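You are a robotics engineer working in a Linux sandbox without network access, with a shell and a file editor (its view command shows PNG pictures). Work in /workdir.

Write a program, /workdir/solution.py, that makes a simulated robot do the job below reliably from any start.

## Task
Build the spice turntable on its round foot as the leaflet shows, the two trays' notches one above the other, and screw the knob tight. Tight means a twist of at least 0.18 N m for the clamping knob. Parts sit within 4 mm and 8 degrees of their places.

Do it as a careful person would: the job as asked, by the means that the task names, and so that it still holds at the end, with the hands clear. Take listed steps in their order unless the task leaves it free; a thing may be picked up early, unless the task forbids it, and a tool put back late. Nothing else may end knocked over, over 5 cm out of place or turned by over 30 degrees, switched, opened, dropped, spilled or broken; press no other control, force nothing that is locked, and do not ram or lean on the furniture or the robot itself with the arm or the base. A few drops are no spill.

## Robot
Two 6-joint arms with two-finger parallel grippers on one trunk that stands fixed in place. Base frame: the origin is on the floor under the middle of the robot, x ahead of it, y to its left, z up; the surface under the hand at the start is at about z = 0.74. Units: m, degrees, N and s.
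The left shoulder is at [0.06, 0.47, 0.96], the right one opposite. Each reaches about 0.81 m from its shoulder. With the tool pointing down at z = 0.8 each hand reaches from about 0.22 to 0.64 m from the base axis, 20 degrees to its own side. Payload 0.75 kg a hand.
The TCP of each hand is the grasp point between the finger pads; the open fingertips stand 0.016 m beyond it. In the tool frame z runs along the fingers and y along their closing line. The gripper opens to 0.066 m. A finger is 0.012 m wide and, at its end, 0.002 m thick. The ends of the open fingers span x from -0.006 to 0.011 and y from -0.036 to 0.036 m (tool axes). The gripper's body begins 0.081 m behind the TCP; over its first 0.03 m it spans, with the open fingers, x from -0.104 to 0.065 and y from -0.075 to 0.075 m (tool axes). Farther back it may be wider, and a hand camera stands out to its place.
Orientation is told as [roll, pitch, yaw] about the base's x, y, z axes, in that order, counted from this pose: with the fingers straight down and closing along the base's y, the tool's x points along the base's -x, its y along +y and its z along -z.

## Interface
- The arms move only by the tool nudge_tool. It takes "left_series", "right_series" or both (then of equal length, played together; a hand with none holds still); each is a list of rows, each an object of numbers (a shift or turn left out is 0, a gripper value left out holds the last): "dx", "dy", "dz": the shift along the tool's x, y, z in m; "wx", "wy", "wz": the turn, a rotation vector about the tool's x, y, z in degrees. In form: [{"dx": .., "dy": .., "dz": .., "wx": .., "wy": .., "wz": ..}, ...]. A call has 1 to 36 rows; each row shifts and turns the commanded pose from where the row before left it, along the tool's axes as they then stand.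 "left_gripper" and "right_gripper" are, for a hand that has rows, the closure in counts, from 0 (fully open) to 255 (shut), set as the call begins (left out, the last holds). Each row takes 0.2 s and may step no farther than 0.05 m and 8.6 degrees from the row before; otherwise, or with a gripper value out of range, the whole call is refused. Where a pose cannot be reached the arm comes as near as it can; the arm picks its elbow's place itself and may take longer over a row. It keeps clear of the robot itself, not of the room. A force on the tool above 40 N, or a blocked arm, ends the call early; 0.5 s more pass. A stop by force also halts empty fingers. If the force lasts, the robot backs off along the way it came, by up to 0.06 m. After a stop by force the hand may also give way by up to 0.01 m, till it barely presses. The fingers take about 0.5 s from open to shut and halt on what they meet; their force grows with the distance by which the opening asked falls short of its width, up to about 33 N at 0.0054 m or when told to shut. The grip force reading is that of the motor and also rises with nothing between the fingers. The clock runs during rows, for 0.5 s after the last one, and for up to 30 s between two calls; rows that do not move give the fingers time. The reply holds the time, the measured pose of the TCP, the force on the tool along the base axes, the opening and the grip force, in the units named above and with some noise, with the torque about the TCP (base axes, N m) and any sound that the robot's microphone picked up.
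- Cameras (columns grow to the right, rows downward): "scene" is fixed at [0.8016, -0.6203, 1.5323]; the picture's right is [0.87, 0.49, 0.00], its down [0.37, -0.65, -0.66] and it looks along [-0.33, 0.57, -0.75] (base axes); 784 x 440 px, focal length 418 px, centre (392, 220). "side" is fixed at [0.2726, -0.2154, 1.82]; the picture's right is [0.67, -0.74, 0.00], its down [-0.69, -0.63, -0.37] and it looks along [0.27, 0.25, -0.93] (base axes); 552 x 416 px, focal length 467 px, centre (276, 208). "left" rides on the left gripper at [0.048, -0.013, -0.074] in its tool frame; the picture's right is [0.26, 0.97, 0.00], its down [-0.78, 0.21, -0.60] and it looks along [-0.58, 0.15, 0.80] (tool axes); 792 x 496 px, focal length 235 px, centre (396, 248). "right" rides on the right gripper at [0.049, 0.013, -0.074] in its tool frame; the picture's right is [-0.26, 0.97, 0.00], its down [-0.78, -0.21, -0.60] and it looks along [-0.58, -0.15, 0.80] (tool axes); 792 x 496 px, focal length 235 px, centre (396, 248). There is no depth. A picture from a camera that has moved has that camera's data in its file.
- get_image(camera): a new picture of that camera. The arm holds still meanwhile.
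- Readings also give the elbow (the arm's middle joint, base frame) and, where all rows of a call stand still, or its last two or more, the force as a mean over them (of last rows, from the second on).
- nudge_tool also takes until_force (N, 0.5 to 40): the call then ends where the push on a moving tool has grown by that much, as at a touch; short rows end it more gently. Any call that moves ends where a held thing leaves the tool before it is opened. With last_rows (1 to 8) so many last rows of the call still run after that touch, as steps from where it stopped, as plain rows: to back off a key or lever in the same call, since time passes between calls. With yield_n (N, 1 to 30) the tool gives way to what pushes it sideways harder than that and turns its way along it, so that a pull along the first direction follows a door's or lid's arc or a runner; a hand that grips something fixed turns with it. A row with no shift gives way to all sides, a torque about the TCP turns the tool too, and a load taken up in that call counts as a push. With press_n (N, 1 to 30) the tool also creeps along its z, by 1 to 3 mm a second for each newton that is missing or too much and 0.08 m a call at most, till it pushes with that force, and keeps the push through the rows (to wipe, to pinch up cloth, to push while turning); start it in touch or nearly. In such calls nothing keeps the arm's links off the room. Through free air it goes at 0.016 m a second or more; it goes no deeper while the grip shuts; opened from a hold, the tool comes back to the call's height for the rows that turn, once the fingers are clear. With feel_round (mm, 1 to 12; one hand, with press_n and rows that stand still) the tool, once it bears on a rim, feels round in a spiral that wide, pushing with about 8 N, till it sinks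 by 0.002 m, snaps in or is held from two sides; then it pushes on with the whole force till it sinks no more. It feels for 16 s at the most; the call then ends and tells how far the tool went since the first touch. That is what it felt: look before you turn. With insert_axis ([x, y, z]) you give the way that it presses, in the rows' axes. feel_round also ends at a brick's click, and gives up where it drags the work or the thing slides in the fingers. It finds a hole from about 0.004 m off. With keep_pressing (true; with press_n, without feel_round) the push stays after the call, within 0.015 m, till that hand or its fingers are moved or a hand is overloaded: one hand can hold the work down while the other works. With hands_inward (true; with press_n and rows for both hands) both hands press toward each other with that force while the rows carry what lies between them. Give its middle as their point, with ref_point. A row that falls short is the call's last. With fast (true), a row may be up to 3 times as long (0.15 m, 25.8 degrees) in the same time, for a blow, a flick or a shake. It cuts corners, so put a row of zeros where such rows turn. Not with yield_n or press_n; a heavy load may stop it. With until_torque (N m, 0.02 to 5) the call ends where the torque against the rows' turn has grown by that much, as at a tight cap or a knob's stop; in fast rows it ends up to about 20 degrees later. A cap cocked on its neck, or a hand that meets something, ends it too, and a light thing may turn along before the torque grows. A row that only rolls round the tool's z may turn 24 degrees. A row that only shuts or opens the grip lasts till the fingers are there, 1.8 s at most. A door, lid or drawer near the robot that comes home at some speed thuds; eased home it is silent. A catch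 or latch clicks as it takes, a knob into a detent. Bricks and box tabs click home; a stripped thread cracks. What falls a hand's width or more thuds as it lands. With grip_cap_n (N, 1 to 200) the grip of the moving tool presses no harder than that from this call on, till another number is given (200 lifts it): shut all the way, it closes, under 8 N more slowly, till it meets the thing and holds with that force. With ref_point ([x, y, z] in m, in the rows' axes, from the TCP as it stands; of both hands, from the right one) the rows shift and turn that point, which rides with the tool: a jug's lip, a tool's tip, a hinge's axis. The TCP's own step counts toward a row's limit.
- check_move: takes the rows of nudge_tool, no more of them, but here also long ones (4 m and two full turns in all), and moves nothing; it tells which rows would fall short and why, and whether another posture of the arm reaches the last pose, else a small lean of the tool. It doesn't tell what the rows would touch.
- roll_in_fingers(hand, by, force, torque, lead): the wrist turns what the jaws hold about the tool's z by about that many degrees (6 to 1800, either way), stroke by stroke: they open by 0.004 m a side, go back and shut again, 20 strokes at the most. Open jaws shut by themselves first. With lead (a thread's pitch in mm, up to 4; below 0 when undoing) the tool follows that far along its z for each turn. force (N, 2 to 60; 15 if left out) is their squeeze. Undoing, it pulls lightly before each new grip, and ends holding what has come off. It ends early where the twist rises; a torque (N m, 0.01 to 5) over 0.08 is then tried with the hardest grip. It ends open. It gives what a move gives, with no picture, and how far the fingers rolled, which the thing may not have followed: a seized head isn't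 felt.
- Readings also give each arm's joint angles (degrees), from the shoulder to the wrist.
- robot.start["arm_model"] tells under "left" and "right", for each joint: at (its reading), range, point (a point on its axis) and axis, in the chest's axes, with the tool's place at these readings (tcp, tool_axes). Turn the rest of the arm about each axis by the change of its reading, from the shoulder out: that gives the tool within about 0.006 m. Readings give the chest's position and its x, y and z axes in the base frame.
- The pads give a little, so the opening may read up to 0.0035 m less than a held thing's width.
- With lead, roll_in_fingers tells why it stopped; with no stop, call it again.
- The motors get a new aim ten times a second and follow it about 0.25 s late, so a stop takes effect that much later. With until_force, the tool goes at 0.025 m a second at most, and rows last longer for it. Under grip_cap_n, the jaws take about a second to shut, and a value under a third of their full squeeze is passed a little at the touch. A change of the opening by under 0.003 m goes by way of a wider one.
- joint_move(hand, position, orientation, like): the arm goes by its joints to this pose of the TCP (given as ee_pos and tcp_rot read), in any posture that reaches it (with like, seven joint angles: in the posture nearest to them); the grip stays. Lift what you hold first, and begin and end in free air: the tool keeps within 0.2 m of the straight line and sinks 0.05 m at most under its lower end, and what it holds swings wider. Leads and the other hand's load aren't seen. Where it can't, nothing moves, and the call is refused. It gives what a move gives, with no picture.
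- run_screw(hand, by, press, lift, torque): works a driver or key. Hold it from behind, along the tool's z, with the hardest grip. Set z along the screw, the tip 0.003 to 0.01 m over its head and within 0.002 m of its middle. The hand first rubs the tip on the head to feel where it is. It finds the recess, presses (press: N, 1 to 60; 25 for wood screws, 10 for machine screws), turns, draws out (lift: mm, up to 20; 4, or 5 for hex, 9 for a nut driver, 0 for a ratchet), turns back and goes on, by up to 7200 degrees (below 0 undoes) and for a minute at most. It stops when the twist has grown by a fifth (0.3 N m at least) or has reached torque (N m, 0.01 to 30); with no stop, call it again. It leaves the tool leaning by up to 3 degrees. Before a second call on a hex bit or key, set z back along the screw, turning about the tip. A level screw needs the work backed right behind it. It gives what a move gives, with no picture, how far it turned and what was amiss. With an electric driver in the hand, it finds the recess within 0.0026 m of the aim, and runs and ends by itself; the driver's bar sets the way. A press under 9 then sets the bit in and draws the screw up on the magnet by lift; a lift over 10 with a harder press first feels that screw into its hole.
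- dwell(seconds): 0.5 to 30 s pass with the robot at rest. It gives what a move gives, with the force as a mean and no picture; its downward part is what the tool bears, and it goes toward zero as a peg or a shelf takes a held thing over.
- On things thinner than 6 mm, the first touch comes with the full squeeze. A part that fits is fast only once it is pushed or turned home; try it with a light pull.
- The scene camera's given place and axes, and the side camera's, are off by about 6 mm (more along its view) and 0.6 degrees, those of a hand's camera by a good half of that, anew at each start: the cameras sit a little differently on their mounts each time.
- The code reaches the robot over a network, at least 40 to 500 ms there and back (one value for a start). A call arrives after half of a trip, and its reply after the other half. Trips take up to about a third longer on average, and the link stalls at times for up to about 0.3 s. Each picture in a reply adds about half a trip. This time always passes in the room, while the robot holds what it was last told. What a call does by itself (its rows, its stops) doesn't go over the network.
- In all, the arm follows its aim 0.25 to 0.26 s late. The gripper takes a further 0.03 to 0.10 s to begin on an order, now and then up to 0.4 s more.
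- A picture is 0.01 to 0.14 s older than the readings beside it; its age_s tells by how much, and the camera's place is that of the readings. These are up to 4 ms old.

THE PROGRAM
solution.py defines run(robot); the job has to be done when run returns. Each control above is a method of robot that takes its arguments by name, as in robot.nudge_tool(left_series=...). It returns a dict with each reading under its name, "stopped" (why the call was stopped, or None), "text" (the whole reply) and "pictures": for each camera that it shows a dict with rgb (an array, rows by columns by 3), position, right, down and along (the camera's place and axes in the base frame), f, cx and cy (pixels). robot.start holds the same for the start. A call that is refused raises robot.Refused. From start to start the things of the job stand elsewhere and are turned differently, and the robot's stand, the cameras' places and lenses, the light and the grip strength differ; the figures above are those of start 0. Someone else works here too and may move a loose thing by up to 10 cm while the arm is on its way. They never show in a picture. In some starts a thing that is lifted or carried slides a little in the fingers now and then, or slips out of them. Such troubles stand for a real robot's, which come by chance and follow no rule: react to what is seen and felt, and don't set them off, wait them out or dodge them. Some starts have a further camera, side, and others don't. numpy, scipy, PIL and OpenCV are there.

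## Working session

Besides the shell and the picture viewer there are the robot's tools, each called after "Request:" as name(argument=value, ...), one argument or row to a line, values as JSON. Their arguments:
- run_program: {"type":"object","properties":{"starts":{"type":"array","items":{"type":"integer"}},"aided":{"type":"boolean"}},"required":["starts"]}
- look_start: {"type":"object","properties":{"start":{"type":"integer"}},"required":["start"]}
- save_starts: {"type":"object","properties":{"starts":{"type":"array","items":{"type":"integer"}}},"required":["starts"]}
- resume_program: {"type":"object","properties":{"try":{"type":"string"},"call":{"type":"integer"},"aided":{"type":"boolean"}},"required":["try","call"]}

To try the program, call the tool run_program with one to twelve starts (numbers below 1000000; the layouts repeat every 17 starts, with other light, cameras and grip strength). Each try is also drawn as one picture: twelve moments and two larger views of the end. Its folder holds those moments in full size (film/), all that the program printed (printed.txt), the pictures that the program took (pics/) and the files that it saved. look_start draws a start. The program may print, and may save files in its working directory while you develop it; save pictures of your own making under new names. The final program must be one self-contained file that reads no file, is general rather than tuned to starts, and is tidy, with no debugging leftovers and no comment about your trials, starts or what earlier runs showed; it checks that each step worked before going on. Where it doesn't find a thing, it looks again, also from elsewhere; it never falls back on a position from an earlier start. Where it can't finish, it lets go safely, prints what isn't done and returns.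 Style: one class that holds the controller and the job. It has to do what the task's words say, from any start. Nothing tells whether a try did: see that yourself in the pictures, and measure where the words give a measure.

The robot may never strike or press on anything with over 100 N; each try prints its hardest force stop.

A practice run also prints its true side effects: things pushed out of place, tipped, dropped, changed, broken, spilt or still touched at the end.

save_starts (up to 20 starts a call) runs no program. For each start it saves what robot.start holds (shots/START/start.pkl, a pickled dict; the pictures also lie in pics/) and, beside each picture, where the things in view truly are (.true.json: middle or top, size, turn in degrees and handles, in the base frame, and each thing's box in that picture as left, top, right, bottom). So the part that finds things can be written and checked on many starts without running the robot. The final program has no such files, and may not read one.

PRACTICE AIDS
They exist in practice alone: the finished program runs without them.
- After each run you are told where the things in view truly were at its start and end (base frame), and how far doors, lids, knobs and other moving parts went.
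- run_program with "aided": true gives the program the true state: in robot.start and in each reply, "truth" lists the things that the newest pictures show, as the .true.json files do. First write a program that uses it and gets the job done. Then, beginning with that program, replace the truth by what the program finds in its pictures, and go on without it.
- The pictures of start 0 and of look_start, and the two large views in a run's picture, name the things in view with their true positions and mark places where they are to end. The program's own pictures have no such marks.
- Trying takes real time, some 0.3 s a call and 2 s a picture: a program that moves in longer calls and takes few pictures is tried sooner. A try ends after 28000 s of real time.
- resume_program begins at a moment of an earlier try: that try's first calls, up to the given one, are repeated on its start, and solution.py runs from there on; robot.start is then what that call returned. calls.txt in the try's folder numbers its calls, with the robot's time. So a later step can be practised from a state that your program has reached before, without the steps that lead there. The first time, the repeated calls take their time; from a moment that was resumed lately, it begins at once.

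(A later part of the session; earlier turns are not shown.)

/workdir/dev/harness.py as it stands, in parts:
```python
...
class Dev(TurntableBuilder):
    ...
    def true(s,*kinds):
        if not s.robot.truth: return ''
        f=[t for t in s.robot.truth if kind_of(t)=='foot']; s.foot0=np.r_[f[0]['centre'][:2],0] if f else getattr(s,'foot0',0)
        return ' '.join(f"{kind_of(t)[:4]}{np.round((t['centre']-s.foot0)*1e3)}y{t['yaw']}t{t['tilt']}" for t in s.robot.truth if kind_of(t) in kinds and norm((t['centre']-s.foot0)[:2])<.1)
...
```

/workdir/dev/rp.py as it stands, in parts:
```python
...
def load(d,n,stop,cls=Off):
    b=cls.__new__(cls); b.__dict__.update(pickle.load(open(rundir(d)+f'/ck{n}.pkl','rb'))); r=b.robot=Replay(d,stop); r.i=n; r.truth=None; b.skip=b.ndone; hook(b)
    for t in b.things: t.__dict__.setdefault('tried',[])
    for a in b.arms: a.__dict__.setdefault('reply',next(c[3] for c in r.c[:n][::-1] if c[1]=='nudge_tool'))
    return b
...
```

Request:
run_program(
  starts=[118,119,120,121],
)

```text
start 118: the program ran to its end; ended at 3269 s after 1461 calls; force stops 0; side effects: none; picture: runs/044_start118/film.png
truly, at the start (base frame, m): turntable foot middle [0.489, 0.044, 0.763], turned -102.0 degrees; ball bearing middle [0.539, 0.181, 0.755], turned 132.0 degrees; turntable pole middle [0.508, -0.52, 0.751], turned -16.0 degrees; tray support middle [0.322, 0.327, 0.753], turned -114.0 degrees; tray divider middle [0.43, 0.405, 0.771], turned 0.0 degrees; tray divider middle [0.43, 0.46, 0.771], turned 0.0 degrees; turntable tray middle [0.595, 0.38, 0.765], turned -90.0 degrees; spacer tube middle [0.672, 0.096, 0.77], turned 81.0 degrees; tray support middle [0.412, -0.089, 0.765], turned 96.0 degrees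; tray divider middle [0.43, -0.285, 0.771], turned 0.0 degrees; tray divider middle [0.43, -0.34, 0.771], turned 0.0 degrees; turntable tray middle [0.673, -0.276, 0.765], turned -180.0 degrees; top collar middle [0.346, -0.206, 0.748], turned -171.0 degrees; clamping knob middle [0.354, 0.147, 0.752], turned -12.0 degrees; parts board middle [0.545, 0.345, 0.754], turned -90.0 degrees; parts board middle [0.545, -0.225, 0.764], turned -90.0 degrees
truly, at the end (base frame, m): turntable foot middle [0.303, 0.024, 0.763], turned -102.0 degrees; ball bearing middle [0.303, 0.024, 0.788], turned 72.0 degrees; tray support middle [0.303, 0.024, 0.815], turned -150.0 degrees; tray divider middle [0.272, 0.076, 0.961], turned 121.0 degrees; tray divider middle [0.354, 0.055, 0.961], turned -149.0 degrees; turntable tray middle [0.303, 0.024, 0.841], turned -59.0 degrees; spacer tube middle [0.304, 0.024, 0.882], turned -151.0 degrees; tray support middle [0.304, 0.024, 0.925], turned -150.0 degrees; tray divider middle [0.355, 0.055, 0.851], turned -149.0 degrees; tray divider middle [0.272, 0.077, 0.851], turned -59.0 degrees; turntable tray middle [0.303, 0.024, 0.951], turned -59.0 degrees; top collar middle [0.304, 0.025, 0.97], turned 118.0 degrees; clamping knob middle [0.303, 0.024, 0.99], turned 82.0 degrees; parts board middle [0.545, 0.345, 0.754], turned -90.0 degrees; parts board middle [0.545, -0.225, 0.764], turned -90.0 degrees
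Done: calibration
Trouble: the foot is not where it was
Done: foot
Done: bearing
Trouble: a pole is not found
Trouble: a pole is not found
Trouble: a pole is not found
Trouble: a pole is not found
Trouble: a pole is not found
Trouble: the pole has not gone in
Trouble: the pole has not gone in
Trouble: the pole has not gone in
Done: pole
Done: lower support
Done: lower tray
Done: first divider
Done: second divider
Done: tube
Done: upper support
Done: upper tray
Trouble: the divider has not gone in
Done: third divider
Trouble: the fourth divider is not seen in its place
Done: fourth divider
Done: collar
Done: turning the notch to a hand
Done: knob
Done: tightening the knob
Done: straightening the pole

start 119: the program ran to its end; ended at 1110 s after 793 calls; force stops 0; side effects: none; picture: runs/044_start119/film.png
truly, at the start (base frame, m): turntable foot middle [0.634, 0.018, 0.763], turned 6.0 degrees; ball bearing middle [0.418, 0.02, 0.748], turned 94.0 degrees; turntable pole middle [0.501, 0.046, 0.855], turned 167.0 degrees; tray support middle [0.645, 0.173, 0.753], turned -138.0 degrees; tray divider middle [0.453, 0.408, 0.771], turned 6.0 degrees; tray divider middle [0.447, 0.463, 0.771], turned 6.0 degrees; turntable tray middle [0.62, 0.4, 0.765], turned -84.0 degrees; spacer tube middle [0.539, 0.139, 0.77], turned -105.0 degrees; tray support middle [0.437, -0.204, 0.765], turned -176.0 degrees; tray divider middle [0.48, -0.285, 0.771], turned 0.0 degrees; tray divider middle [0.48, -0.34, 0.771], turned 0.0 degrees; turntable tray middle [0.645, -0.26, 0.765], turned -180.0 degrees; top collar middle [0.457, 0.152, 0.748], turned -17.0 degrees; clamping knob middle [0.52, -0.117, 0.764], turned -94.0 degrees; parts board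 middle [0.574, 0.36, 0.754], turned -84.0 degrees; parts board middle [0.595, -0.225, 0.764], turned -90.0 degrees
truly, at the end (base frame, m): turntable foot middle [0.309, 0.021, 0.763], turned -41.0 degrees; ball bearing middle [0.309, 0.021, 0.788], turned 170.0 degrees; turntable pole middle [0.309, 0.021, 0.877], turned 118.0 degrees; tray support middle [0.31, 0.021, 0.925], turned 29.0 degrees; tray divider middle [0.36, 0.052, 0.961], turned -148.0 degrees; tray divider middle [0.277, 0.072, 0.961], turned -58.0 degrees; turntable tray middle [0.309, 0.021, 0.841], turned -59.0 degrees; spacer tube middle [0.31, 0.021, 0.882], turned -60.0 degrees; tray support middle [0.309, 0.021, 0.815], turned -150.0 degrees; tray divider middle [0.359, 0.051, 0.851], turned -149.0 degrees; tray divider middle [0.28, 0.07, 0.851], turned -59.0 degrees; turntable tray middle [0.309, 0.021, 0.951], turned -58.0 degrees; top collar middle [0.309, 0.021, 0.97], turned 30.0 degrees; clamping knob middle [0.309, 0.021, 0.99], turned -137.0 degrees; parts board middle [0.573, 0.36, 0.754], turned -84.0 degrees; parts board middle [0.595, -0.225, 0.764], turned -90.0 degrees
Done: calibration
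Done: foot
Trouble: the right arm was stopped in row 17 (right hand): the held thing left the tool; the commanded pose is now the measured one
Done: bearing
Done: pole
Done: lower support
Done: lower tray
Done: first divider
Done: second divider
Done: tube
Done: upper support
Done: upper tray
Done: third divider
Done: fourth divider
Done: collar
Done: turning the notch to a hand
Trouble: the knob has not gone in
Done: knob
Done: tightening the knob
Done: straightening the pole

start 120: the program ran to its end; ended at 1114 s after 764 calls; force stops 0; side effects: none; picture: runs/044_start120/film.png
truly, at the start (base frame, m): turntable foot middle [0.552, 0.083, 0.763], turned 155.0 degrees; ball bearing middle [0.339, 0.049, 0.748], turned 129.0 degrees; turntable pole middle [0.602, -0.083, 0.867], turned -58.0 degrees; tray support middle [0.358, 0.137, 0.753], turned -141.0 degrees; tray divider middle [0.426, 0.412, 0.771], turned 1.0 degrees; tray divider middle [0.425, 0.467, 0.771], turned 1.0 degrees; turntable tray middle [0.592, 0.391, 0.765], turned -89.0 degrees; spacer tube middle [0.428, 0.248, 0.782], turned 100.0 degrees; tray support middle [0.67, -0.157, 0.765], turned -72.0 degrees; tray divider middle [0.43, -0.285, 0.771], turned 0.0 degrees; tray divider middle [0.43, -0.34, 0.771], turned 0.0 degrees; turntable tray middle [0.673, -0.352, 0.765], turned -15.0 degrees; top collar middle [0.42, -0.008, 0.748], turned -18.0 degrees; clamping knob middle [0.511, -0.062, 0.757], turned -130.0 degrees; parts board middle [0.543, 0.355, 0.754], turned -89.0 degrees; parts board middle [0.545, -0.225, 0.764], turned -90.0 degrees
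truly, at the end (base frame, m): turntable foot middle [0.291, -0.037, 0.763], turned 157.0 degrees; turntable pole middle [0.29, -0.036, 0.877], turned 68.0 degrees; tray divider middle [0.235, -0.017, 0.961], turned -19.0 degrees; tray divider middle [0.272, -0.091, 0.961], turned 71.0 degrees; turntable tray middle [0.29, -0.036, 0.951], turned 71.0 degrees; spacer tube middle [0.29, -0.036, 0.882], turned 159.0 degrees; tray support middle [0.291, -0.036, 0.925], turned -20.0 degrees; tray divider middle [0.236, -0.017, 0.851], turned -20.0 degrees; tray divider middle [0.271, -0.093, 0.851], turned 71.0 degrees; turntable tray middle [0.291, -0.036, 0.841], turned 71.0 degrees; top collar middle [0.29, -0.037, 0.97], turned -112.0 degrees; clamping knob middle [0.29, -0.036, 0.99], turned -168.0 degrees; parts board middle [0.543, 0.355, 0.754], turned -89.0 degrees; parts board middle [0.545, -0.225, 0.764], turned -90.0 degrees
Done: calibration
Done: foot
Done: bearing
Done: pole
Done: lower support
Done: lower tray
Done: first divider
Done: second divider
Done: tube
Trouble: the support is not where it was
Done: upper support
Done: upper tray
Done: third divider
Done: fourth divider
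Done: collar
Done: turning the notch to a hand
Done: knob
Done: tightening the knob
Done: straightening the pole

start 121: the program ran to its end; ended at 1033 s after 675 calls; force stops 0; side effects: none; picture: runs/044_start121/film.png
truly, at the start (base frame, m): turntable foot middle [0.607, -0.018, 0.763], turned 167.0 degrees; ball bearing middle [0.554, 0.125, 0.754], turned -115.0 degrees; turntable pole middle [0.759, 0.095, 0.855], turned 110.0 degrees; tray support middle [0.44, 0.315, 0.753], turned -106.0 degrees; tray divider middle [0.53, 0.355, 0.771], turned 0.0 degrees; tray divider middle [0.53, 0.41, 0.771], turned 0.0 degrees; turntable tray middle [0.767, 0.399, 0.765], turned -101.0 degrees; spacer tube middle [0.433, 0.24, 0.77], turned 102.0 degrees; tray support middle [0.429, -0.361, 0.753], turned -171.0 degrees; tray divider middle [0.53, -0.335, 0.771], turned 0.0 degrees; tray divider middle [0.53, -0.39, 0.771], turned 0.0 degrees; turntable tray middle [0.695, -0.31, 0.765], turned -180.0 degrees; top collar middle [0.42, -0.054, 0.748], turned -91.0 degrees; clamping knob middle [0.551, -0.463, 0.752], turned 161.0 degrees
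truly, at the end (base frame, m): turntable foot middle [0.305, -0.029, 0.763], turned 180.0 degrees; ball bearing middle [0.305, -0.029, 0.788], turned 29.0 degrees; turntable pole middle [0.305, -0.029, 0.877], turned -5.0 degrees; tray support middle [0.305, -0.028, 0.925], turned 87.0 degrees; tray divider middle [0.246, -0.027, 0.961], turned -1.0 degrees; tray divider middle [0.304, -0.086, 0.961], turned -91.0 degrees; turntable tray middle [0.305, -0.028, 0.951], turned 89.0 degrees; spacer tube middle [0.304, -0.029, 0.882], turned 85.0 degrees; tray support middle [0.305, -0.028, 0.815], turned -5.0 degrees; tray divider middle [0.245, -0.024, 0.851], turned -5.0 degrees; tray divider middle [0.3, -0.09, 0.851], turned 86.0 degrees; turntable tray middle [0.305, -0.029, 0.841], turned 85.0 degrees; top collar middle [0.305, -0.029, 0.97], turned -4.0 degrees; clamping knob middle [0.305, -0.029, 0.99], turned 79.0 degrees; parts board middle [0.645, 0.295, 0.754], turned -90.0 degrees; parts board middle [0.645, -0.276, 0.764], turned -90.0 degrees
Done: calibration
Done: foot
Done: bearing
Done: pole
Done: lower support
Done: lower tray
Done: first divider
Done: second divider
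Done: tube
Done: upper support
Done: upper tray
Done: third divider
Done: fourth divider
Done: collar
Done: turning the notch to a hand
Done: knob
Done: tightening the knob
Done: straightening the pole
```

```bash
cd /workdir; cp solution.py dev/fallback_044.py; cat dev/launch.py; ls runs/044_start118 | head; ls runs/044_start118/pics | wc -l; cat src/47_find.py
```

```text
import sys;sys.path.insert(0,'/workdir/dev')
from harness import *
def run(robot): main(robot,most_troubles=14)
calls.txt
film
film.png
pics
printed.txt
solution.py
1294
    # ------------------------------------------------------------ finding

    def keep(self, view):
        """Gives a view a copy of its camera's node, so that it stays good when the arm moves on."""
        node = self.add_node(None, view.pose, np.zeros(6))
        copy = np.linalg.solve(self.motion(node)[:, self.span(node)], self.motion(view.camera))
        self.covariance[self.span(node)] = copy @ self.covariance
        self.covariance[:, self.span(node)] = self.covariance @ copy.T
        view.camera, view.live = node, False
        return view

    def mask(self, view):
        """Notes where a view is not covered by the arms or the leaflet, and where no known edge lies."""
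        free = np.ones(view.image.shape[:2], np.float32)
        for pixel, depth, radius in zip(*project(view, view.balls[:, :3]), view.balls[:, 3]):
            if depth > 0.03:
                cv2.circle(free, pixel.astype(int).tolist(), int(radius * view.focal / depth), 0, -1)
        known = [(thing.shape, self.pose(thing)) for thing in self.things if thing.known]
        for shape, pose in view.fingers + [item for item in known if item[0] is shape_of("leaflet")]:
            corners, depths = project(view, carry(pose, shape.faces))
            for face in np.rint(corners[depths.min(1) > 4 * MM]).astype(np.int32):
                cv2.fillConvexPoly(free, face, 0)
        view.uncovered = cv2.erode(free, np.ones((7, 7)), borderValue=0)
        view.tints = tints(view)
        for shape, pose in known:
            pixels = project(view, carry(pose, outline(view, shape, pose, known, 2500).local))[0]
            free[tuple(np.rint(pixels).astype(int).T[::-1])] = 0
            if len(pixels) and shape.breadth < 0.045:
                cv2.fillConvexPoly(free, cv2.convexHull(np.int32(pixels)), 0)
        view.unexplained = view.uncovered * cv2.erode(free, np.ones((5, 5)))

    def ground_heights(self, kind, shelf):
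        """For each cell of the ground, the height of the table, of a broader thing on it, or of a shelf above it."""
        heights = np.where(GROUND[..., 0] < STAND_EDGE, STAND, TABLE)
        for thing in self.things:
            floor = {"left board": 0.012, "right board": 0.012, "tray": 0.004, "foot": 0.0125}.get(thing.kind)
            broader = thing.shape.breadth > 1.55 * shape_of(kind).breadth
            if thing.known and floor and broader and (thing is shelf or not thing.parent):
                pose = self.pose(thing)
                level = np.dstack([GROUND, np.full(heights.shape, pose[2, 3] + floor / 2)]).reshape(-1, 3)
                inside = distance(thing.shape, carry(inverse(upright(pose)), level)).reshape(heights.shape) < 0
                heights[inside] = np.maximum(heights[inside], pose[2, 3] + floor)
        return heights

    def candidates(self, kind, views, heights, area, fallen, perch):
        """The likeliest poses of a shape: many are drawn by chance, and the best ones bred on."""
        shape, random = shape_of(kind), self.random
        if "board" in kind:
            chances = over_ground(wood, views, heights) * ((GROUND[..., 1] > 0) == ("left" in kind))
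        else:
            chances = over_ground(lambda view: clutter(view, kind), views, heights)
        chances = cv2.GaussianBlur(chances * area, (0, 0), shape.breadth / 3 / CELL).ravel() ** 4 + 1e-12
        count = 15000 if fallen else 8000
        places = GROUND.reshape(-1, 2)[random.choice(len(chances), count, p=chances / chances.sum())]
        tilts = [0, 15, 30, 45, 60, 75, 90, 90, 90, 120, 180] if shape.height < 0.1 else [87, 90]
        poses = (shift(np.c_[places, np.zeros(count)]) @ turn(Z, random.uniform(0, 7, count))
                 @ turn(X, random.choice(tilts, count) * fallen * DEG) @ shift(-shape.middle))
        blurs = np.geomspace(max(shape.breadth / 8, 3 * MM), 1.2 * MM, 6 + 2 * fallen)

        def rated(poses, blur):
            poses = at_rest(shape, poses, heights, perch)
            return poses, likeness(views, kind, poses, blur)[0] * value_at(area, carry(poses, shape.middle))

        rises = np.outer(random.uniform(-perch / 2, perch, count), Z)
        poses, scores = rated(shift(rises) @ at_rest(shape, poses, heights), blurs[0])
        for stage, blur in enumerate(blurs):
            best = poses[leaders(shape, poses, scores, blur * (stage + 1) / 2, max(40 >> stage, 6))]
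            twists = random.normal(size=(len(best), 1200 // len(best), 6))
            twists *= doubt(blur / MM, blur / MM, 1.5 * fallen * blur / shape.radius / DEG, blur / shape.breadth / DEG)
            twists[:, ::4] *= (0.2, 0.2, 0, 0.2, 0.2, 0)
            twists[:, ::4, 5] = random.integers(0, 24, twists[:, ::4].shape[:2]) * 15 * DEG
            twists[:, 0] = 0
            turns = shift(shape.middle) @ turn(twists[..., 3:]) @ shift(-shape.middle)
            brood = shift(twists[..., :3]) @ best[:, None] @ turns
            poses, scores = rated(brood.reshape(-1, 4, 4), blur)
            winners = scores.reshape(len(best), -1).argmax(1) + np.arange(len(best)) * twists.shape[1]
            poses, scores = poses[winners], scores[winners]
        return poses[leaders(shape, poses, scores, 0.02, len(self.missing(kind)) + 1)]

    def try_out(self, thing, pose, deviations, views, need):
        """Fits a missing thing near a pose in the views that show it best, and returns the match."""
        self.assume(thing, None, pose, deviations)
        views = [view for view in views if self.faces(thing, view)]
        traces = sorted(self.trace([thing], views), key=lambda trace: -len(trace.local) * trace.gap)
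        quality = self.fit([thing], [trace.view for trace in traces[:4]], need, 1 + 8 * thing.shape.breadth)
        self.loosen(thing, np.minimum(deviations / 3, doubt(1, 1, 2, 0.05 / thing.shape.breadth)))
        thing.known = False
        thing.known = quality >= need and not self.overlaps(thing.shape, self.pose(thing))
        return quality

    def overlaps(self, shape, pose):
        points = carry(pose, shape.middle + 0.8 * (shape.points - shape.middle))
        return any(np.mean(distance(thing.shape, carry(inverse(self.pose(thing)), points)) < -MM) > 0.15
                   or norm(carry(self.pose(thing), thing.shape.middle) - carry(pose, shape.middle))
                   < (0.02 if shape is thing.shape else 0.008)
                   for thing in self.things if thing.known)

    def missing(self, *kinds):
        return [thing for thing in self.things if not thing.known and thing.kind in (kinds or INVENTORY)]

    def offers(self, kind, views, fallen, shelf, near):
        """Poses at which a missing thing may be, each with its worth."""
        heights, lasts, thing = self.ground_heights(kind, shelf), self.last_poses(kind), self.missing(kind)[0]
        if shelf:
            area = cv2.dilate(np.float32(np.abs(heights - self.pose(shelf)[2, 3] - 2 * MM) < 2.1 * MM), np.ones((9, 9)))
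        elif near:
            area = np.float32(norm(GROUND - near.spot[:2], axis=2) < near.radius) * (heights < STAND)
        else:
            area = table_top(views) if kind in SMALL else np.float32(heights < STAND)
        poses = self.candidates(kind, views, heights, area, fallen, 0.04 * (shelf in self.built("tray")))
        if lasts and not fallen:
            poses = np.r_[poses, lasts, at_rest(thing.shape, np.array(lasts), heights)]
        for pose, colour in zip(poses, likeness(views, kind, poses, MM)[1]):
            flat = tilt_of(pose) < 0.5 * DEG and pose[2, 3] < value_at(heights, pose[:3, 3]) + MM
            steady = kind in FURNITURE or flat and not fallen
            deviations = doubt(40, *((12, 2) if kind == "tray" else (0.5, 0.2) if steady else (40, 8)), 10)
            worth = self.try_out(thing, pose, deviations, views, np.inf)
            pose = thing.fitted if worth >= FAIR_MATCH else pose
            colour = max(colour, *likeness(views, kind, pose[None], MM)[1])
            strayed = min((norm((pose - last)[:2, 3]) for last in lasts), default=0.1)
            worth -= max(0.45 - colour, 0) * (kind in TINTS) / (1 + (strayed < 0.01)) + np.clip(strayed - 0.17, 0, 0.08)
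            spot = carry(pose, thing.shape.middle)
            close = any(norm(spot - view.pose[:3, 3]) < 0.2 + 2 * thing.shape.radius
                        for view in views if self.faces(thing, view))
            sure = worth >= (0.47 if kind in FURNITURE else 0.53) and (close or not (fallen or kind == "divider"))
            yield Record(kind=kind, pose=pose, deviations=deviations, worth=worth, spot=spot, sure=sure)

    def find(self, kinds, views, fallen=False, shelf=None, near=None):
        """Finds what is missing of some kinds, the best matches first. Returns the best of the other offers."""
        kinds = [kind for kind in kinds if self.missing(kind)]
        self.aim_views(views)
        for view in views if kinds else ():
            self.mask(view)
        offers = [offer for kind in kinds for offer in self.offers(kind, views, fallen, shelf, near)]
        offers.sort(key=lambda offer: -offer.worth)
        for offer in offers:
            if offer.sure and self.missing(offer.kind) and not self.overlaps(shape_of(offer.kind), offer.pose):
                self.try_out(self.missing(offer.kind)[0], offer.pose, offer.deviations, views, FAIR_MATCH)
        return list({offer.kind: offer for offer in offers[::-1] if self.missing(offer.kind)}.values())

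    def find_in_racks(self, views):
        for board, x in product(self.all_of("left board", "right board"), (0.06, 0.115)):
            rack = self.pose(board) @ shift((-x if "left" in board.kind else x, -0.115, 0.012)) @ turn(Z, np.pi / 2)
            if (self.missing("divider") and not self.built("foot") and board.known
                    and not self.overlaps(shape_of("divider"), rack)):
                self.try_out(self.missing("divider")[0], rack, doubt(8, 0.5, 1.5, 1), views, FAIR_MATCH)

    def all_of(self, *kinds):
        return [thing for thing in self.things if thing.kind in kinds]

    def last_poses(self, *kinds):
        """Where missing things were last seen, if they ever were."""
        return [self.pose(thing) for thing in self.missing(*kinds) if self.pose(thing)[2, 3] > 0]

    def register(self, view):
        """Corrects a view's pose by the large things in it, and tells whether that worked."""
        things = [thing for thing in self.all_of(*FURNITURE, *LARGE) if thing.known and thing.parent is None]
        return any(self.fit(things, [view], GOOD_MATCH) >= GOOD_MATCH for _ in range(4))

    def study(self, wanted, views):
        """Finds wanted things in views, the large ones first. Returns spots worth a closer look."""
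        for kinds in (LARGE, FURNITURE, LARGE):
            for view in views:
                view.good = view.good or self.register(view)
            for thing in wanted:
                thing.known &= thing.kind not in kinds
            good = [view for view in views if view.good]
            hints = self.find(kinds, good)
        if any(self.cameras[view.name].arm for view in good):
            self.find_in_racks(good)
            hints += self.find(SMALL, good)
            places = [Record(kind=hint.kind, spot=hint.spot, radius=0.04) for hint in hints if hint.kind in SMALL]
            places += [Record(kind=kind, spot=pose[:3, 3], radius=0.15)
                       for kind in SMALL for pose in self.last_poses(kind)]
            hints += self.find(SMALL + ["tray"], good, fallen=True)
            for place in places:
                hints += self.find([place.kind], good, fallen=True, near=place)
            for shelf in self.built("tray") + self.all_of("stand"):
                hints += self.find({thing.kind for thing in wanted if thing.tried}, good, fallen=True, shelf=shelf)
        spots = []
        for hint in sorted(hints, key=lambda hint: -hint.worth):
            if self.missing(hint.kind) and all(norm(hint.spot - spot) > 0.04 for spot in spots):
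                spots.append(hint.spot)
        return spots

    def lookouts(self, spots):
        """Arms and postures for a close look at each of the spots, high enough for what is missing."""
        floor = TABLE + 0.06 + max(thing.shape.height for thing in self.missing(*PARTS) or self.all_of("tube"))
        for spot, arm in product(spots, self.arms):
            ahead = spot - arm.shoulder[:3, 3]
            away, lean, aside = np.array(list(product((0.11, 0.16, 0.22, 0.3), (20, 0, -20, 40), range(-50, 51, 25)))).T
            tools = (shift(spot) @ turn(Z, np.arctan2(ahead[1], ahead[0]) + aside * DEG) @ turn(Y, -lean * DEG)
                     @ POINTING_DOWN @ shift(np.outer(away, (0.2, 0, -1))))
            postures = self.solve(arm, tools)
            costs = strain(postures) + away / 0.05 + np.abs(lean - 20) / 40 + self.random.uniform(0, 0.7, len(tools))
            x, _, z = tools[:, :3, 3].T
            costs[(self.clearance(arm, postures) < 0.025) | (z < floor) | (x < STAND_EDGE + 0.06)] = np.inf
            for side in (-50, 50) if spot[1] * arm.side >= 0 else ():
                if np.isfinite(costs.min()):
                    yield arm, postures[np.argmin(costs + np.abs(aside - side) / 20)]

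    def tour(self):
        """Arms and postures for looking over the whole table from above."""
        stations = (0.48, 0.12, 20), (0.31, 0.12, 0), (0.55, 0.37, 15), (0.34, 0.4, 0)
        for arm, (x, y, lean) in product(self.arms, stations):
            yield arm, self.overhead(arm, x, y, lean)

    def overhead(self, arm, x=0.34, y=0.4, lean=0):
        heading = turn(Z, (y - 0.47) * arm.side)
        return self.solve(arm, shift((x, y * arm.side, 1.045)) @ heading @ turn(Y, -lean * DEG) @ POINTING_DOWN)

    def gather(self, lookouts):
        """New views from those of the lookouts that have a clear way, and from the fixed cameras."""
        views = []
        for arm, posture in lookouts:
            if self.clearance(arm, posture[None])[0] > 0.02 and self.route(arm, posture) is not None:
                self.travel(arm, posture)
                self.open_wide(arm)
                views.append(self.keep(self.take_view(arm.name)))
        return views + [self.keep(self.take_view(name)) for name, camera in self.cameras.items() if not camera.arm]

    def search(self):
        """Looks for all that is missing: where it was last, over the whole table, and closely at likely spots."""
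        wanted, views, count = self.missing(), [], len(self.nodes)
        spots = [np.r_[pose[:2, 3], TABLE] for pose in self.last_poses(*PARTS)]
        for thing in wanted:
            thing.misses = 0
        try:
            for attempt in range(7):
                if self.missing(*PARTS):
                    views += self.gather(self.tour() if attempt in (1, 4) else self.lookouts(spots[:4]))
                    spots = self.study(wanted, views)
        finally:
            self.drop_nodes(count)
        for thing, tray in product(wanted, self.built("tray")):
            x, y, z = carry(inverse(self.pose(tray)) @ self.pose(thing), thing.shape.middle)
            if thing.known and np.hypot(x, y) < 0.105 and z > 0:
                self.assume(thing, tray, self.pose(thing), doubt(2, 2, 3, 3))
```

View /workdir/runs/044_start118/film.png

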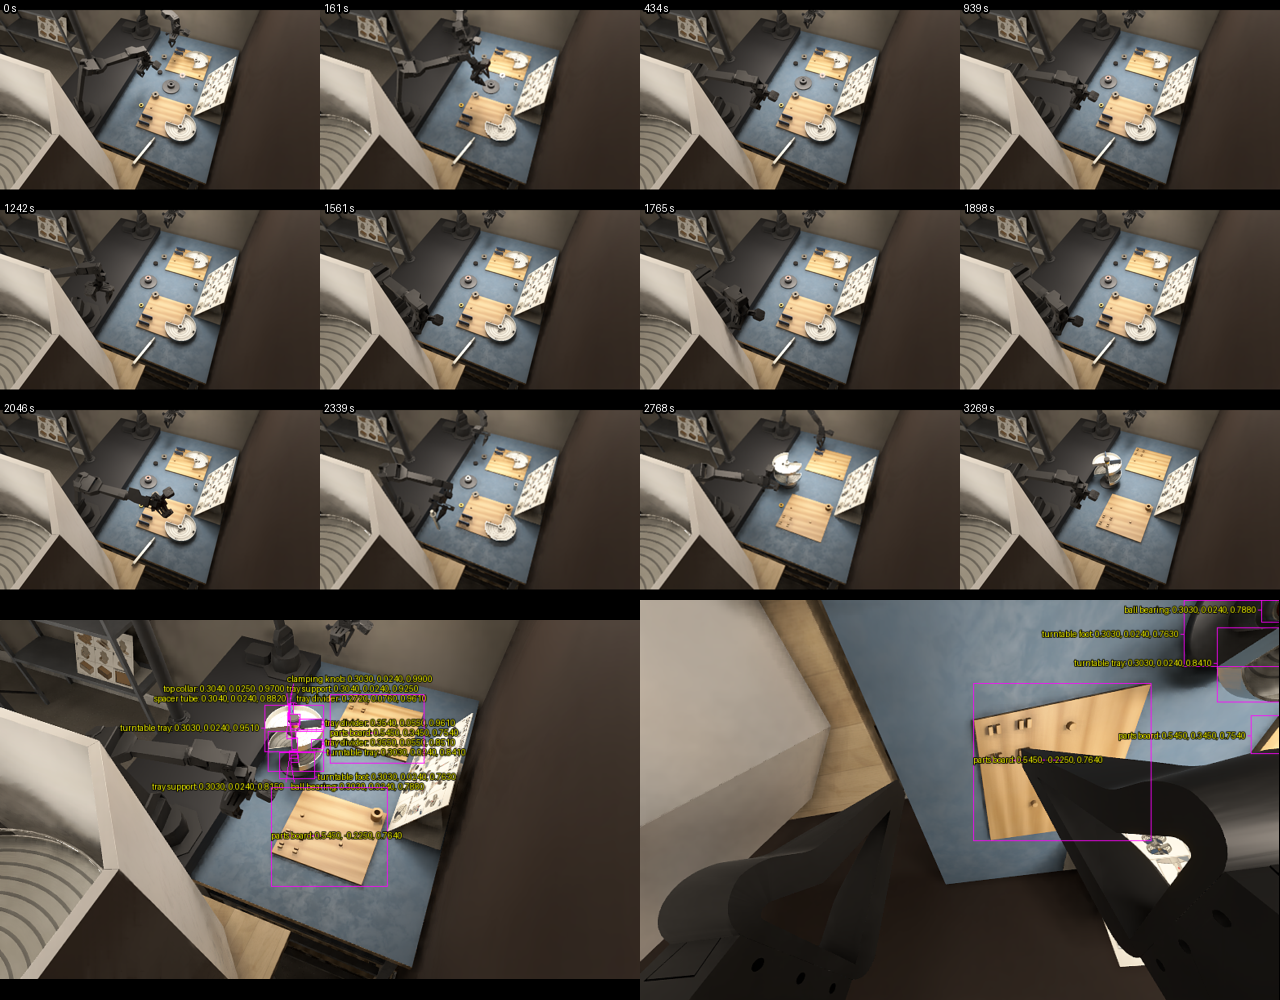

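```bash
cd /workdir; ls shots | tr '\n' ' '; python3 - <<'E'
import json,glob,os
for s in sorted(os.listdir('shots'),key=int):
    seen={}
    for f in glob.glob(f'shots/{s}/**/*.true.json',recursive=True):
        d=json.load(open(f))
        L=d if isinstance(d,list) else d.get('things',d)
        for t in L:
            if 'pole' in t['name']: seen[t['name']]=(t.get('middle'),t.get('turn'))
    print(s,int(s)%17,seen)
E
cat dev/harness.py
```

```text
0 1 10 11 12 13 14 15 16 17 18 19 2 3 4 5 6 7 8 9 0 0 {'turntable pole': (None, None)}
1 1 {'turntable pole': (None, None)}
2 2 {'turntable pole': (None, None)}
3 3 {'turntable pole': (None, None)}
4 4 {'turntable pole': (None, None)}
5 5 {'turntable pole': (None, None)}
6 6 {'turntable pole': (None, None)}
7 7 {'turntable pole': (None, None)}
8 8 {'turntable pole': (None, None)}
9 9 {'turntable pole': (None, None)}
10 10 {'turntable pole': (None, None)}
11 11 {'turntable pole': (None, None)}
12 12 {'turntable pole': (None, None)}
13 13 {'turntable pole': (None, None)}
14 14 {'turntable pole': (None, None)}
15 15 {'turntable pole': (None, None)}
16 16 {'turntable pole': (None, None)}
17 0 {'turntable pole': (None, None)}
18 1 {'turntable pole': (None, None)}
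19 2 {'turntable pole': (None, None)}
from kit import *
import traceback
U=doubt(1,1,1,1)
START=int(os.getcwd().split('start')[-1]) if 'start' in os.getcwd() else 0
class Counter:
    def __init__(s,r): s.r=r; s.start=r.start; s.Refused=r.Refused; s.n=0; s.t=0; s.f=open('calls.pkl','wb'); s.truth=r.start.get('truth'); pickle.dump(r.start,open('start.pkl','wb'))
    def __getattr__(s,k):
        def f(**a):
            if os.path.exists('/workdir/STOP') or os.path.exists('STOP') or s.n>=s.most: raise SystemError('stopped')
            s.n+=1; r=getattr(s.r,k)(**a); s.t=r.get('t',s.t); s.truth=r.get('truth') or s.truth
            pickle.dump((s.n,k,a,{**r,'pictures':{c:{**p,'rgb':None} for c,p in (r.get('pictures') or {}).items()}}),s.f); s.f.flush()
            if k!='get_image':
                ex=[l for l in r['text'].split('\n') if not l.startswith(('left_','right_','t:','chest','stop','head pan')) and 'joints allow' not in l]
                if ex or r['stopped']: print('   !!',s.n,k,r['stopped'],ex)
            return r
        return f
    most=2000
def err(T,kind,pose):
    ts=[t for t in T or [] if kind_of(t)==kind]
    if not ts: return ''
    c=carry(pose,shape_of(kind).middle); t=min(ts,key=lambda t:norm(c-t['centre']))
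    return f"e{norm(c-t['centre'])*1e3:.0f}"+(f"t{t['tilt']}" if t['tilt'] else '')
class Dev(TurntableBuilder):
    loud=False; skip=0; until=None; most_troubles=12
    def say(s,*a): print(f'[{s.robot.n} {s.robot.t:.0f}s]',*a); sys.stdout.flush()
    watching=False
    def draw(s,v): cv2.imwrite(f'o{v.n:04d}.jpg',picture(s,v))
    def look(s,name):
        s.qs=[]; v=super().look(name); v.n=s.robot.n; s.say('look',name,len(s.qs),' '.join(f'{k[:4]}{int(q*100)}' for k,q in s.qs if q<.45)); s.qs=None
        s.pending=getattr(s,'pending',[])+[v]; return v
    def flush(s):
        for v in getattr(s,'pending',[]): s.aim_views([v]); s.draw(v)
        s.pending=[]
    def send(s,*a,**k): s.flush(); return super().send(*a,**k)
    def follow(s,things,views,node,slacks):
        p0=s.pose(node); q=super().follow(things,views,node,slacks)
        if getattr(s,'qs',None) is not None: s.qs.append((things[0].kind,q))
        else: s.say('  fit','stack' if len(things)>1 else things[0].kind,int(q*100),[int(100*s.match(s.trace(things,[v]))) for v in views] if len(things)==1 else '',np.round(to_twist(s.errors[node.slot] if node not in s.things else inverse(p0)@s.pose(node))/U,1))
        return q
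    def find_heading(s,p,views):
        y=yaw_of(s.pose(p)); super().find_heading(p,views); s.say('  heading',round(wrap(yaw_of(s.pose(p))-y)/DEG,1),int(100*s.match(s.trace(s.stack(),views))))
    def line_up(s,arm,anchor,place,within):
        super().line_up(arm,anchor,place,within); T=s.robot.truth
        if T:
            def off(th):
                c=carry(s.pose(th),th.shape.middle); ts=[t for t in T if kind_of(t)==th.kind]
                if not ts: return np.full(4,np.nan)
                t=min(ts,key=lambda t:norm(c-t['centre'])); return np.r_[(c-t['centre'])*1e3,wrap(yaw_of(s.pose(th))/DEG-t['yaw'],90)]
            s.say('# lined',arm.held.kind,'vision error',np.round(off(arm.held)-off(anchor),1))
    def drive(s,arm,path,free=True):
        want=s.tool_at(arm,path[-1]); p0=s.pose(arm.hand); super().drive(arm,path,free); M=s.pose(arm.hand)
        s.say('move' if free else 'push',arm.name[0],len(path),'by',np.round((want-p0)[:3,3]*1e3,1),'err',np.round((M-want)[:3,3]*1e3,1),round(norm(to_twist(inverse(want)@M)[3:])/DEG,1),'F',np.array(arm.reply[arm.name+'_force']),'w',round(arm.width*1e3,1))
    def close_on(s,p,spare=False):
        s.say('# take',p.thing.kind,p.arm.name,f'cost {getattr(p,"cost",-1):.1f} lean',round(float(np.arctan2(-p.grasp[2,0],abs(p.grasp[2,2]))/DEG)),'drop',getattr(p,'drop',''),s.pose(p.thing)[:3,3]); super().close_on(p,spare)
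    def put_aside(s,p): s.say('# aside',p.thing.kind); return super().put_aside(p)
    def nudge(s,p): s.say('## nudge',p.thing.kind,p.arm.name,(s.pose(p.thing)@p.ends)[:,:3,3].ravel()); return super().nudge(p)
    where=(.15,1); chance={}; drop_now=False; drops=0
    def bring_over(s,arm,*a):
        s.dice=getattr(s,'dice',None) or np.random.default_rng(START)
        s.drop_now=s.dice.random()<s.chance.get(arm.held.kind,s.chance.get('*',0))*(.3 if arm.held.dropped else 1)
        try: super().bring_over(arm,*a)
        finally: s.drop_now=False
    def play(s,arm,poses):
        if s.drop_now and arm.held:
            s.drop_now=False; k=max(int(len(poses)*s.dice.uniform(*s.where)),1); super().play(arm,poses[:k])
            s.say('## TEST DROP',arm.held.kind,s.pose(arm.held)[:3,3]); s.grip(arm,arm.width+.012); s.grip(arm,0); poses=poses[k-1:k]
        super().play(arm,poses)
    def lift(s,arm):
        r=super().lift(arm); s.say('# lifted',arm.held.kind,r,err(s.robot.truth,arm.held.kind,s.pose(arm.held)),'T',round(tilt_of(s.pose(arm.held))/DEG)); return r
    def spin(s,a): s.say('## spin',round(a/DEG)); super().spin(a)
    def study(s,w,views):
        r=super().study(w,views)
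        s.say('## study',''.join(str(int(v.good)) for v in views),' '.join(f"{t.kind[:4]}:{err(s.robot.truth,t.kind,s.pose(t))+('T%d'%(tilt_of(s.pose(t))/DEG) if tilt_of(s.pose(t))>.04 else '') if t.known else 'MISSING'}" for t in w)); return r
    def true(s,*kinds):
        if not s.robot.truth: return ''
        f=[t for t in s.robot.truth if kind_of(t)=='foot']; s.foot0=np.r_[f[0]['centre'][:2],0] if f else getattr(s,'foot0',0)
        return ' '.join(f"{kind_of(t)[:4]}{np.round((t['centre']-s.foot0)*1e3)}y{t['yaw']}t{t['tilt']}" for t in s.robot.truth if kind_of(t) in kinds and norm((t['centre']-s.foot0)[:2])<.1)
    def sits(s,step,anchor):
        r=super().sits(step,anchor)
        if r: s.say('## seat',step.name,s.true(step.kind))
        return r
    def hand_over(s,t): s.say('## hand over',t.give.thing.kind,round(t.cost,1)); return super().hand_over(t)
    def roll(s,a,g): super().roll(a,g); s.tw=getattr(s,'tw',[])+[a.twist]
    def stroke(s,a,k,gently):
        s.tw=[]; r=super().stroke(a,k,gently); s.say('# stroke',round(r,2),np.array(s.tw[1:]),s.true('knob','pole')); return r
    def straighten(s):
        s.watch(); s.say('## lean',s.true('knob','pole','tray')); super().straighten()
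    def note_trouble(s,e):
        s.flush(); s.say('### TROUBLE',e,[f.name for f in traceback.extract_tb(e.__traceback__)][1:]); s.most_troubles-=1
        if s.most_troubles<0: raise SystemError('too many troubles')
    def persist(s,action):
        return True if s.skip else super().persist(action)
    def note_done(s,name):
        if s.skip: s.skip-=1; return
        s.flush(); s.ndone=getattr(s,'ndone',0)+1; s.say('=== done',name,'cpu',round(time.process_time()))
        pickle.dump({k:v for k,v in s.__dict__.items() if k not in('robot','skip','most_troubles','until')},open(f'ck{s.robot.n}.pkl','wb'))
        if name==s.until: raise SystemError('until')
def main(robot,resume=None,cls=Dev,job=None,**more):
    out=sys.stdout; sys.stdout=open('out.txt','w'); t=time.time(); os.system('cp /workdir/dev/core.py core_used.txt')
    try:
        if resume:
            b=cls.__new__(cls); b.__dict__.update(pickle.load(open(resume,'rb'))); b.robot=Counter(robot); b.skip=b.ndone
        else: b=cls(Counter(robot))
        hook(b); b.__dict__.update(more); job(b) if job else b.run()
    except Exception: print('### CRASH'); traceback.print_exc(file=sys.stdout,limit=-4)
    print('=== real',round(time.time()-t),'cpu',round(time.process_time())); sys.stdout.flush(); sys.stdout=out
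```

```bash
cd /workdir; cat shots/16/pics/000_scene.true.json | head -c 1200; echo; python3 - <<'E'
import json,glob,os,pickle,sys
rows=[]
for s in os.listdir('shots'):
    seen={}
    for f in glob.glob(f'shots/{s}/**/*.true.json',recursive=True):
        d=json.load(open(f)); L=d if isinstance(d,list) else d.get('things',d)
        for t in L:
            if 'pole' in t['name'] or 'knob' in t['name']: seen[t['name'][-4:]]=(t.get('centre'),t.get('tilt'))
    rows.append((int(s)%17,int(s),seen))
for f in glob.glob('runs/*/start.pkl'):
    s=int(f.split('/')[1].split('start')[1]); d=pickle.load(open(f,'rb'))
    if d.get('t',0)>0 or not d.get('truth'): continue
    rows.append((s%17,s,{t['name'][-4:]:(t['centre'],t['tilt']) for t in d['truth'] if 'pole' in t['name'] or 'knob' in t['name']}))
done=set()
for r in sorted(rows,key=lambda r:r[:2]):
    if r[1] not in done: done.add(r[1]); print(r[0],r[1],r[2].get('pole'),r[2].get('knob'))
E
```

```text
{"time_s": 0.0, "things": [{"name": "turntable foot", "centre": [0.489, 0.044, 0.763], "size": [0.14, 0.14, 0.046], "yaw": -102.0, "tilt": 0, "foot_top_z": [0.74, 0.786], "box": [400, 173, 444, 205]}, {"name": "ball bearing", "centre": [0.539, 0.181, 0.755], "size": [0.044, 0.044, 0.016], "yaw": 132.0, "tilt": 21, "foot_top_z": [0.737, 0.774], "box": [446, 159, 459, 173]}, {"name": "turntable pole", "centre": [0.508, -0.52, 0.751], "size": [0.034, 0.034, 0.23], "yaw": -16.0, "tilt": 94, "foot_top_z": [0.725, 0.777], "box": [287, 304, 367, 382]}, {"name": "tray support", "centre": [0.322, 0.327, 0.753], "size": [0.058, 0.058, 0.026], "yaw": -114.0, "tilt": 0, "foot_top_z": [0.74, 0.766], "box": [405, 120, 418, 132]}, {"name": "tray divider", "centre": [0.43, 0.405, 0.771], "size": [0.08, 0.005, 0.038], "yaw": 0.0, "tilt": 0, "foot_top_z":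 [0.752, 0.79], "box": [436, 113, 458, 127]}, {"name": "tray divider", "centre": [0.43, 0.46, 0.771], "size": [0.08, 0.005, 0.038], "yaw": 0.0, "tilt": 0, "foot_top_z": [0.752, 0.79], "box": [442, 106, 463, 120]}, {"name": "turntable tray", "centre": [0.595, 0.38, 0.765], "size": [0.21, 0.21, 0.026], "yaw": -90.0, "tilt": 0, "foot_top_z": [0.752, 0.
0 0 ([0.501, 0.046, 0.855], 0) ([0.52, -0.117, 0.764], 0)
0 17 ([0.501, 0.046, 0.855], 0) ([0.52, -0.117, 0.764], 0)
0 34 ([0.501, 0.046, 0.855], 0) ([0.52, -0.117, 0.764], 0)
0 51 ([0.501, 0.046, 0.855], 0) ([0.52, -0.117, 0.764], 0)
0 102 ([0.501, 0.046, 0.855], 0) ([0.52, -0.117, 0.764], 0)
1 1 ([0.602, -0.083, 0.867], 0) ([0.511, -0.062, 0.757], 40)
1 18 ([0.602, -0.083, 0.867], 0) ([0.511, -0.062, 0.757], 40)
1 35 ([0.602, -0.083, 0.867], 0) ([0.511, -0.062, 0.757], 40)
1 52 ([0.602, -0.083, 0.867], 0) ([0.511, -0.062, 0.757], 40)
1 103 ([0.602, -0.083, 0.867], 0) ([0.511, -0.062, 0.757], 40)
2 2 ([0.759, 0.095, 0.855], 0) ([0.551, -0.463, 0.752], 0)
2 19 ([0.759, 0.095, 0.855], 0) ([0.551, -0.463, 0.752], 0)
2 36 ([0.759, 0.095, 0.855], 0) ([0.551, -0.463, 0.752], 0)
2 53 ([0.759, 0.095, 0.855], 0) ([0.551, -0.463, 0.752], 0)
2 70 ([0.759, 0.095, 0.855], 0) ([0.551, -0.463, 0.752], 0)
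2 104 ([0.759, 0.095, 0.855], 0) ([0.551, -0.463, 0.752], 0)
3 3 ([0.603, -0.089, 0.867], 0) ([0.377, -0.316, 0.752], 0)
3 37 ([0.603, -0.089, 0.867], 0) ([0.377, -0.316, 0.752], 0)
3 71 ([0.603, -0.089, 0.867], 0) ([0.377, -0.316, 0.752], 0)
3 105 ([0.603, -0.089, 0.867], 0) ([0.377, -0.316, 0.752], 0)
4 4 ([0.596, -0.092, 0.867], 0) ([0.422, -0.416, 0.752], 0)
4 21 ([0.596, -0.092, 0.867], 0) ([0.422, -0.416, 0.752], 0)
4 38 ([0.596, -0.092, 0.867], 0) ([0.422, -0.416, 0.752], 0)
4 106 ([0.596, -0.092, 0.867], 0) ([0.422, -0.416, 0.752], 0)
5 5 ([0.565, -0.098, 0.867], 0) ([0.416, 0.145, 0.752], 0)
5 22 ([0.565, -0.098, 0.867], 0) ([0.416, 0.145, 0.752], 0)
5 39 ([0.565, -0.098, 0.867], 0) ([0.416, 0.145, 0.752], 0)
5 56 ([0.565, -0.098, 0.867], 0) ([0.416, 0.145, 0.752], 0)
5 107 ([0.565, -0.098, 0.867], 0) ([0.416, 0.145, 0.752], 0)
6 6 ([0.539, -0.139, 0.867], 0) ([0.61, -0.123, 0.764], 0)
6 57 ([0.539, -0.139, 0.867], 0) ([0.61, -0.123, 0.764], 0)
6 108 ([0.539, -0.139, 0.867], 0) ([0.61, -0.123, 0.764], 0)
7 7 ([0.488, -0.133, 0.867], 0) ([0.435, 0.006, 0.752], 0)
7 41 ([0.488, -0.133, 0.867], 0) ([0.435, 0.006, 0.752], 0)
7 58 ([0.488, -0.133, 0.867], 0) ([0.435, 0.006, 0.752], 0)
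7 109 ([0.488, -0.133, 0.867], 0) ([0.435, 0.006, 0.752], 0)
8 8 ([0.622, 0.055, 0.855], 0) ([0.387, -0.154, 0.752], 0)
8 59 ([0.622, 0.055, 0.855], 0) ([0.387, -0.154, 0.752], 0)
8 76 ([0.622, 0.055, 0.855], 0) ([0.387, -0.154, 0.752], 0)
8 110 ([0.622, 0.055, 0.855], 0) ([0.387, -0.154, 0.752], 0)
9 9 ([0.641, -0.1, 0.867], 0) ([0.5, -0.108, 0.764], 0)
9 43 ([0.641, -0.1, 0.867], 0) ([0.5, -0.108, 0.764], 0)
9 111 ([0.641, -0.1, 0.867], 0) ([0.5, -0.108, 0.764], 0)
10 10 ([0.406, -0.046, 0.855], 0) ([0.329, -0.273, 0.752], 0)
10 27 ([0.406, -0.046, 0.855], 0) ([0.329, -0.273, 0.752], 0)
10 61 ([0.406, -0.046, 0.855], 0) ([0.329, -0.273, 0.752], 0)
10 78 ([0.406, -0.046, 0.855], 0) ([0.329, -0.273, 0.752], 0)
10 112 ([0.406, -0.046, 0.855], 0) ([0.329, -0.273, 0.752], 0)
11 11 ([0.731, 0.156, 0.855], 0) ([0.373, -0.107, 0.752], 0)
11 62 ([0.731, 0.156, 0.855], 0) ([0.373, -0.107, 0.752], 0)
11 113 ([0.731, 0.156, 0.855], 0) ([0.373, -0.107, 0.752], 0)
12 12 ([0.477, -0.048, 0.855], 0) ([0.662, -0.061, 0.754], 10)
12 46 ([0.477, -0.048, 0.855], 0) ([0.662, -0.061, 0.754], 10)
12 114 ([0.477, -0.048, 0.855], 0) ([0.662, -0.061, 0.754], 10)
13 13 ([0.527, -0.122, 0.867], 0) ([0.645, -0.15, 0.764], 0)
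13 64 ([0.527, -0.122, 0.867], 0) ([0.645, -0.15, 0.764], 0)
13 115 ([0.527, -0.122, 0.867], 0) ([0.645, -0.15, 0.764], 0)
14 14 ([0.71, 0.012, 0.855], 0) ([0.634, -0.06, 0.754], 10)
14 65 ([0.71, 0.012, 0.855], 0) ([0.634, -0.06, 0.754], 10)
14 82 ([0.71, 0.012, 0.855], 0) ([0.634, -0.06, 0.754], 10)
14 116 ([0.71, 0.012, 0.855], 0) ([0.634, -0.06, 0.754], 10)
15 15 ([0.555, -0.044, 0.855], 0) ([0.37, -0.027, 0.752], 0)
15 66 ([0.555, -0.044, 0.855], 0) ([0.37, -0.027, 0.752], 0)
15 83 ([0.555, -0.044, 0.855], 0) ([0.37, -0.027, 0.752], 0)
15 117 ([0.555, -0.044, 0.855], 0) ([0.37, -0.027, 0.752], 0)
16 16 ([0.508, -0.52, 0.751], 94) ([0.354, 0.147, 0.752], 0)
16 50 ([0.508, -0.52, 0.751], 94) ([0.354, 0.147, 0.752], 0)
16 84 ([0.508, -0.52, 0.751], 94) ([0.354, 0.147, 0.752], 0)
```

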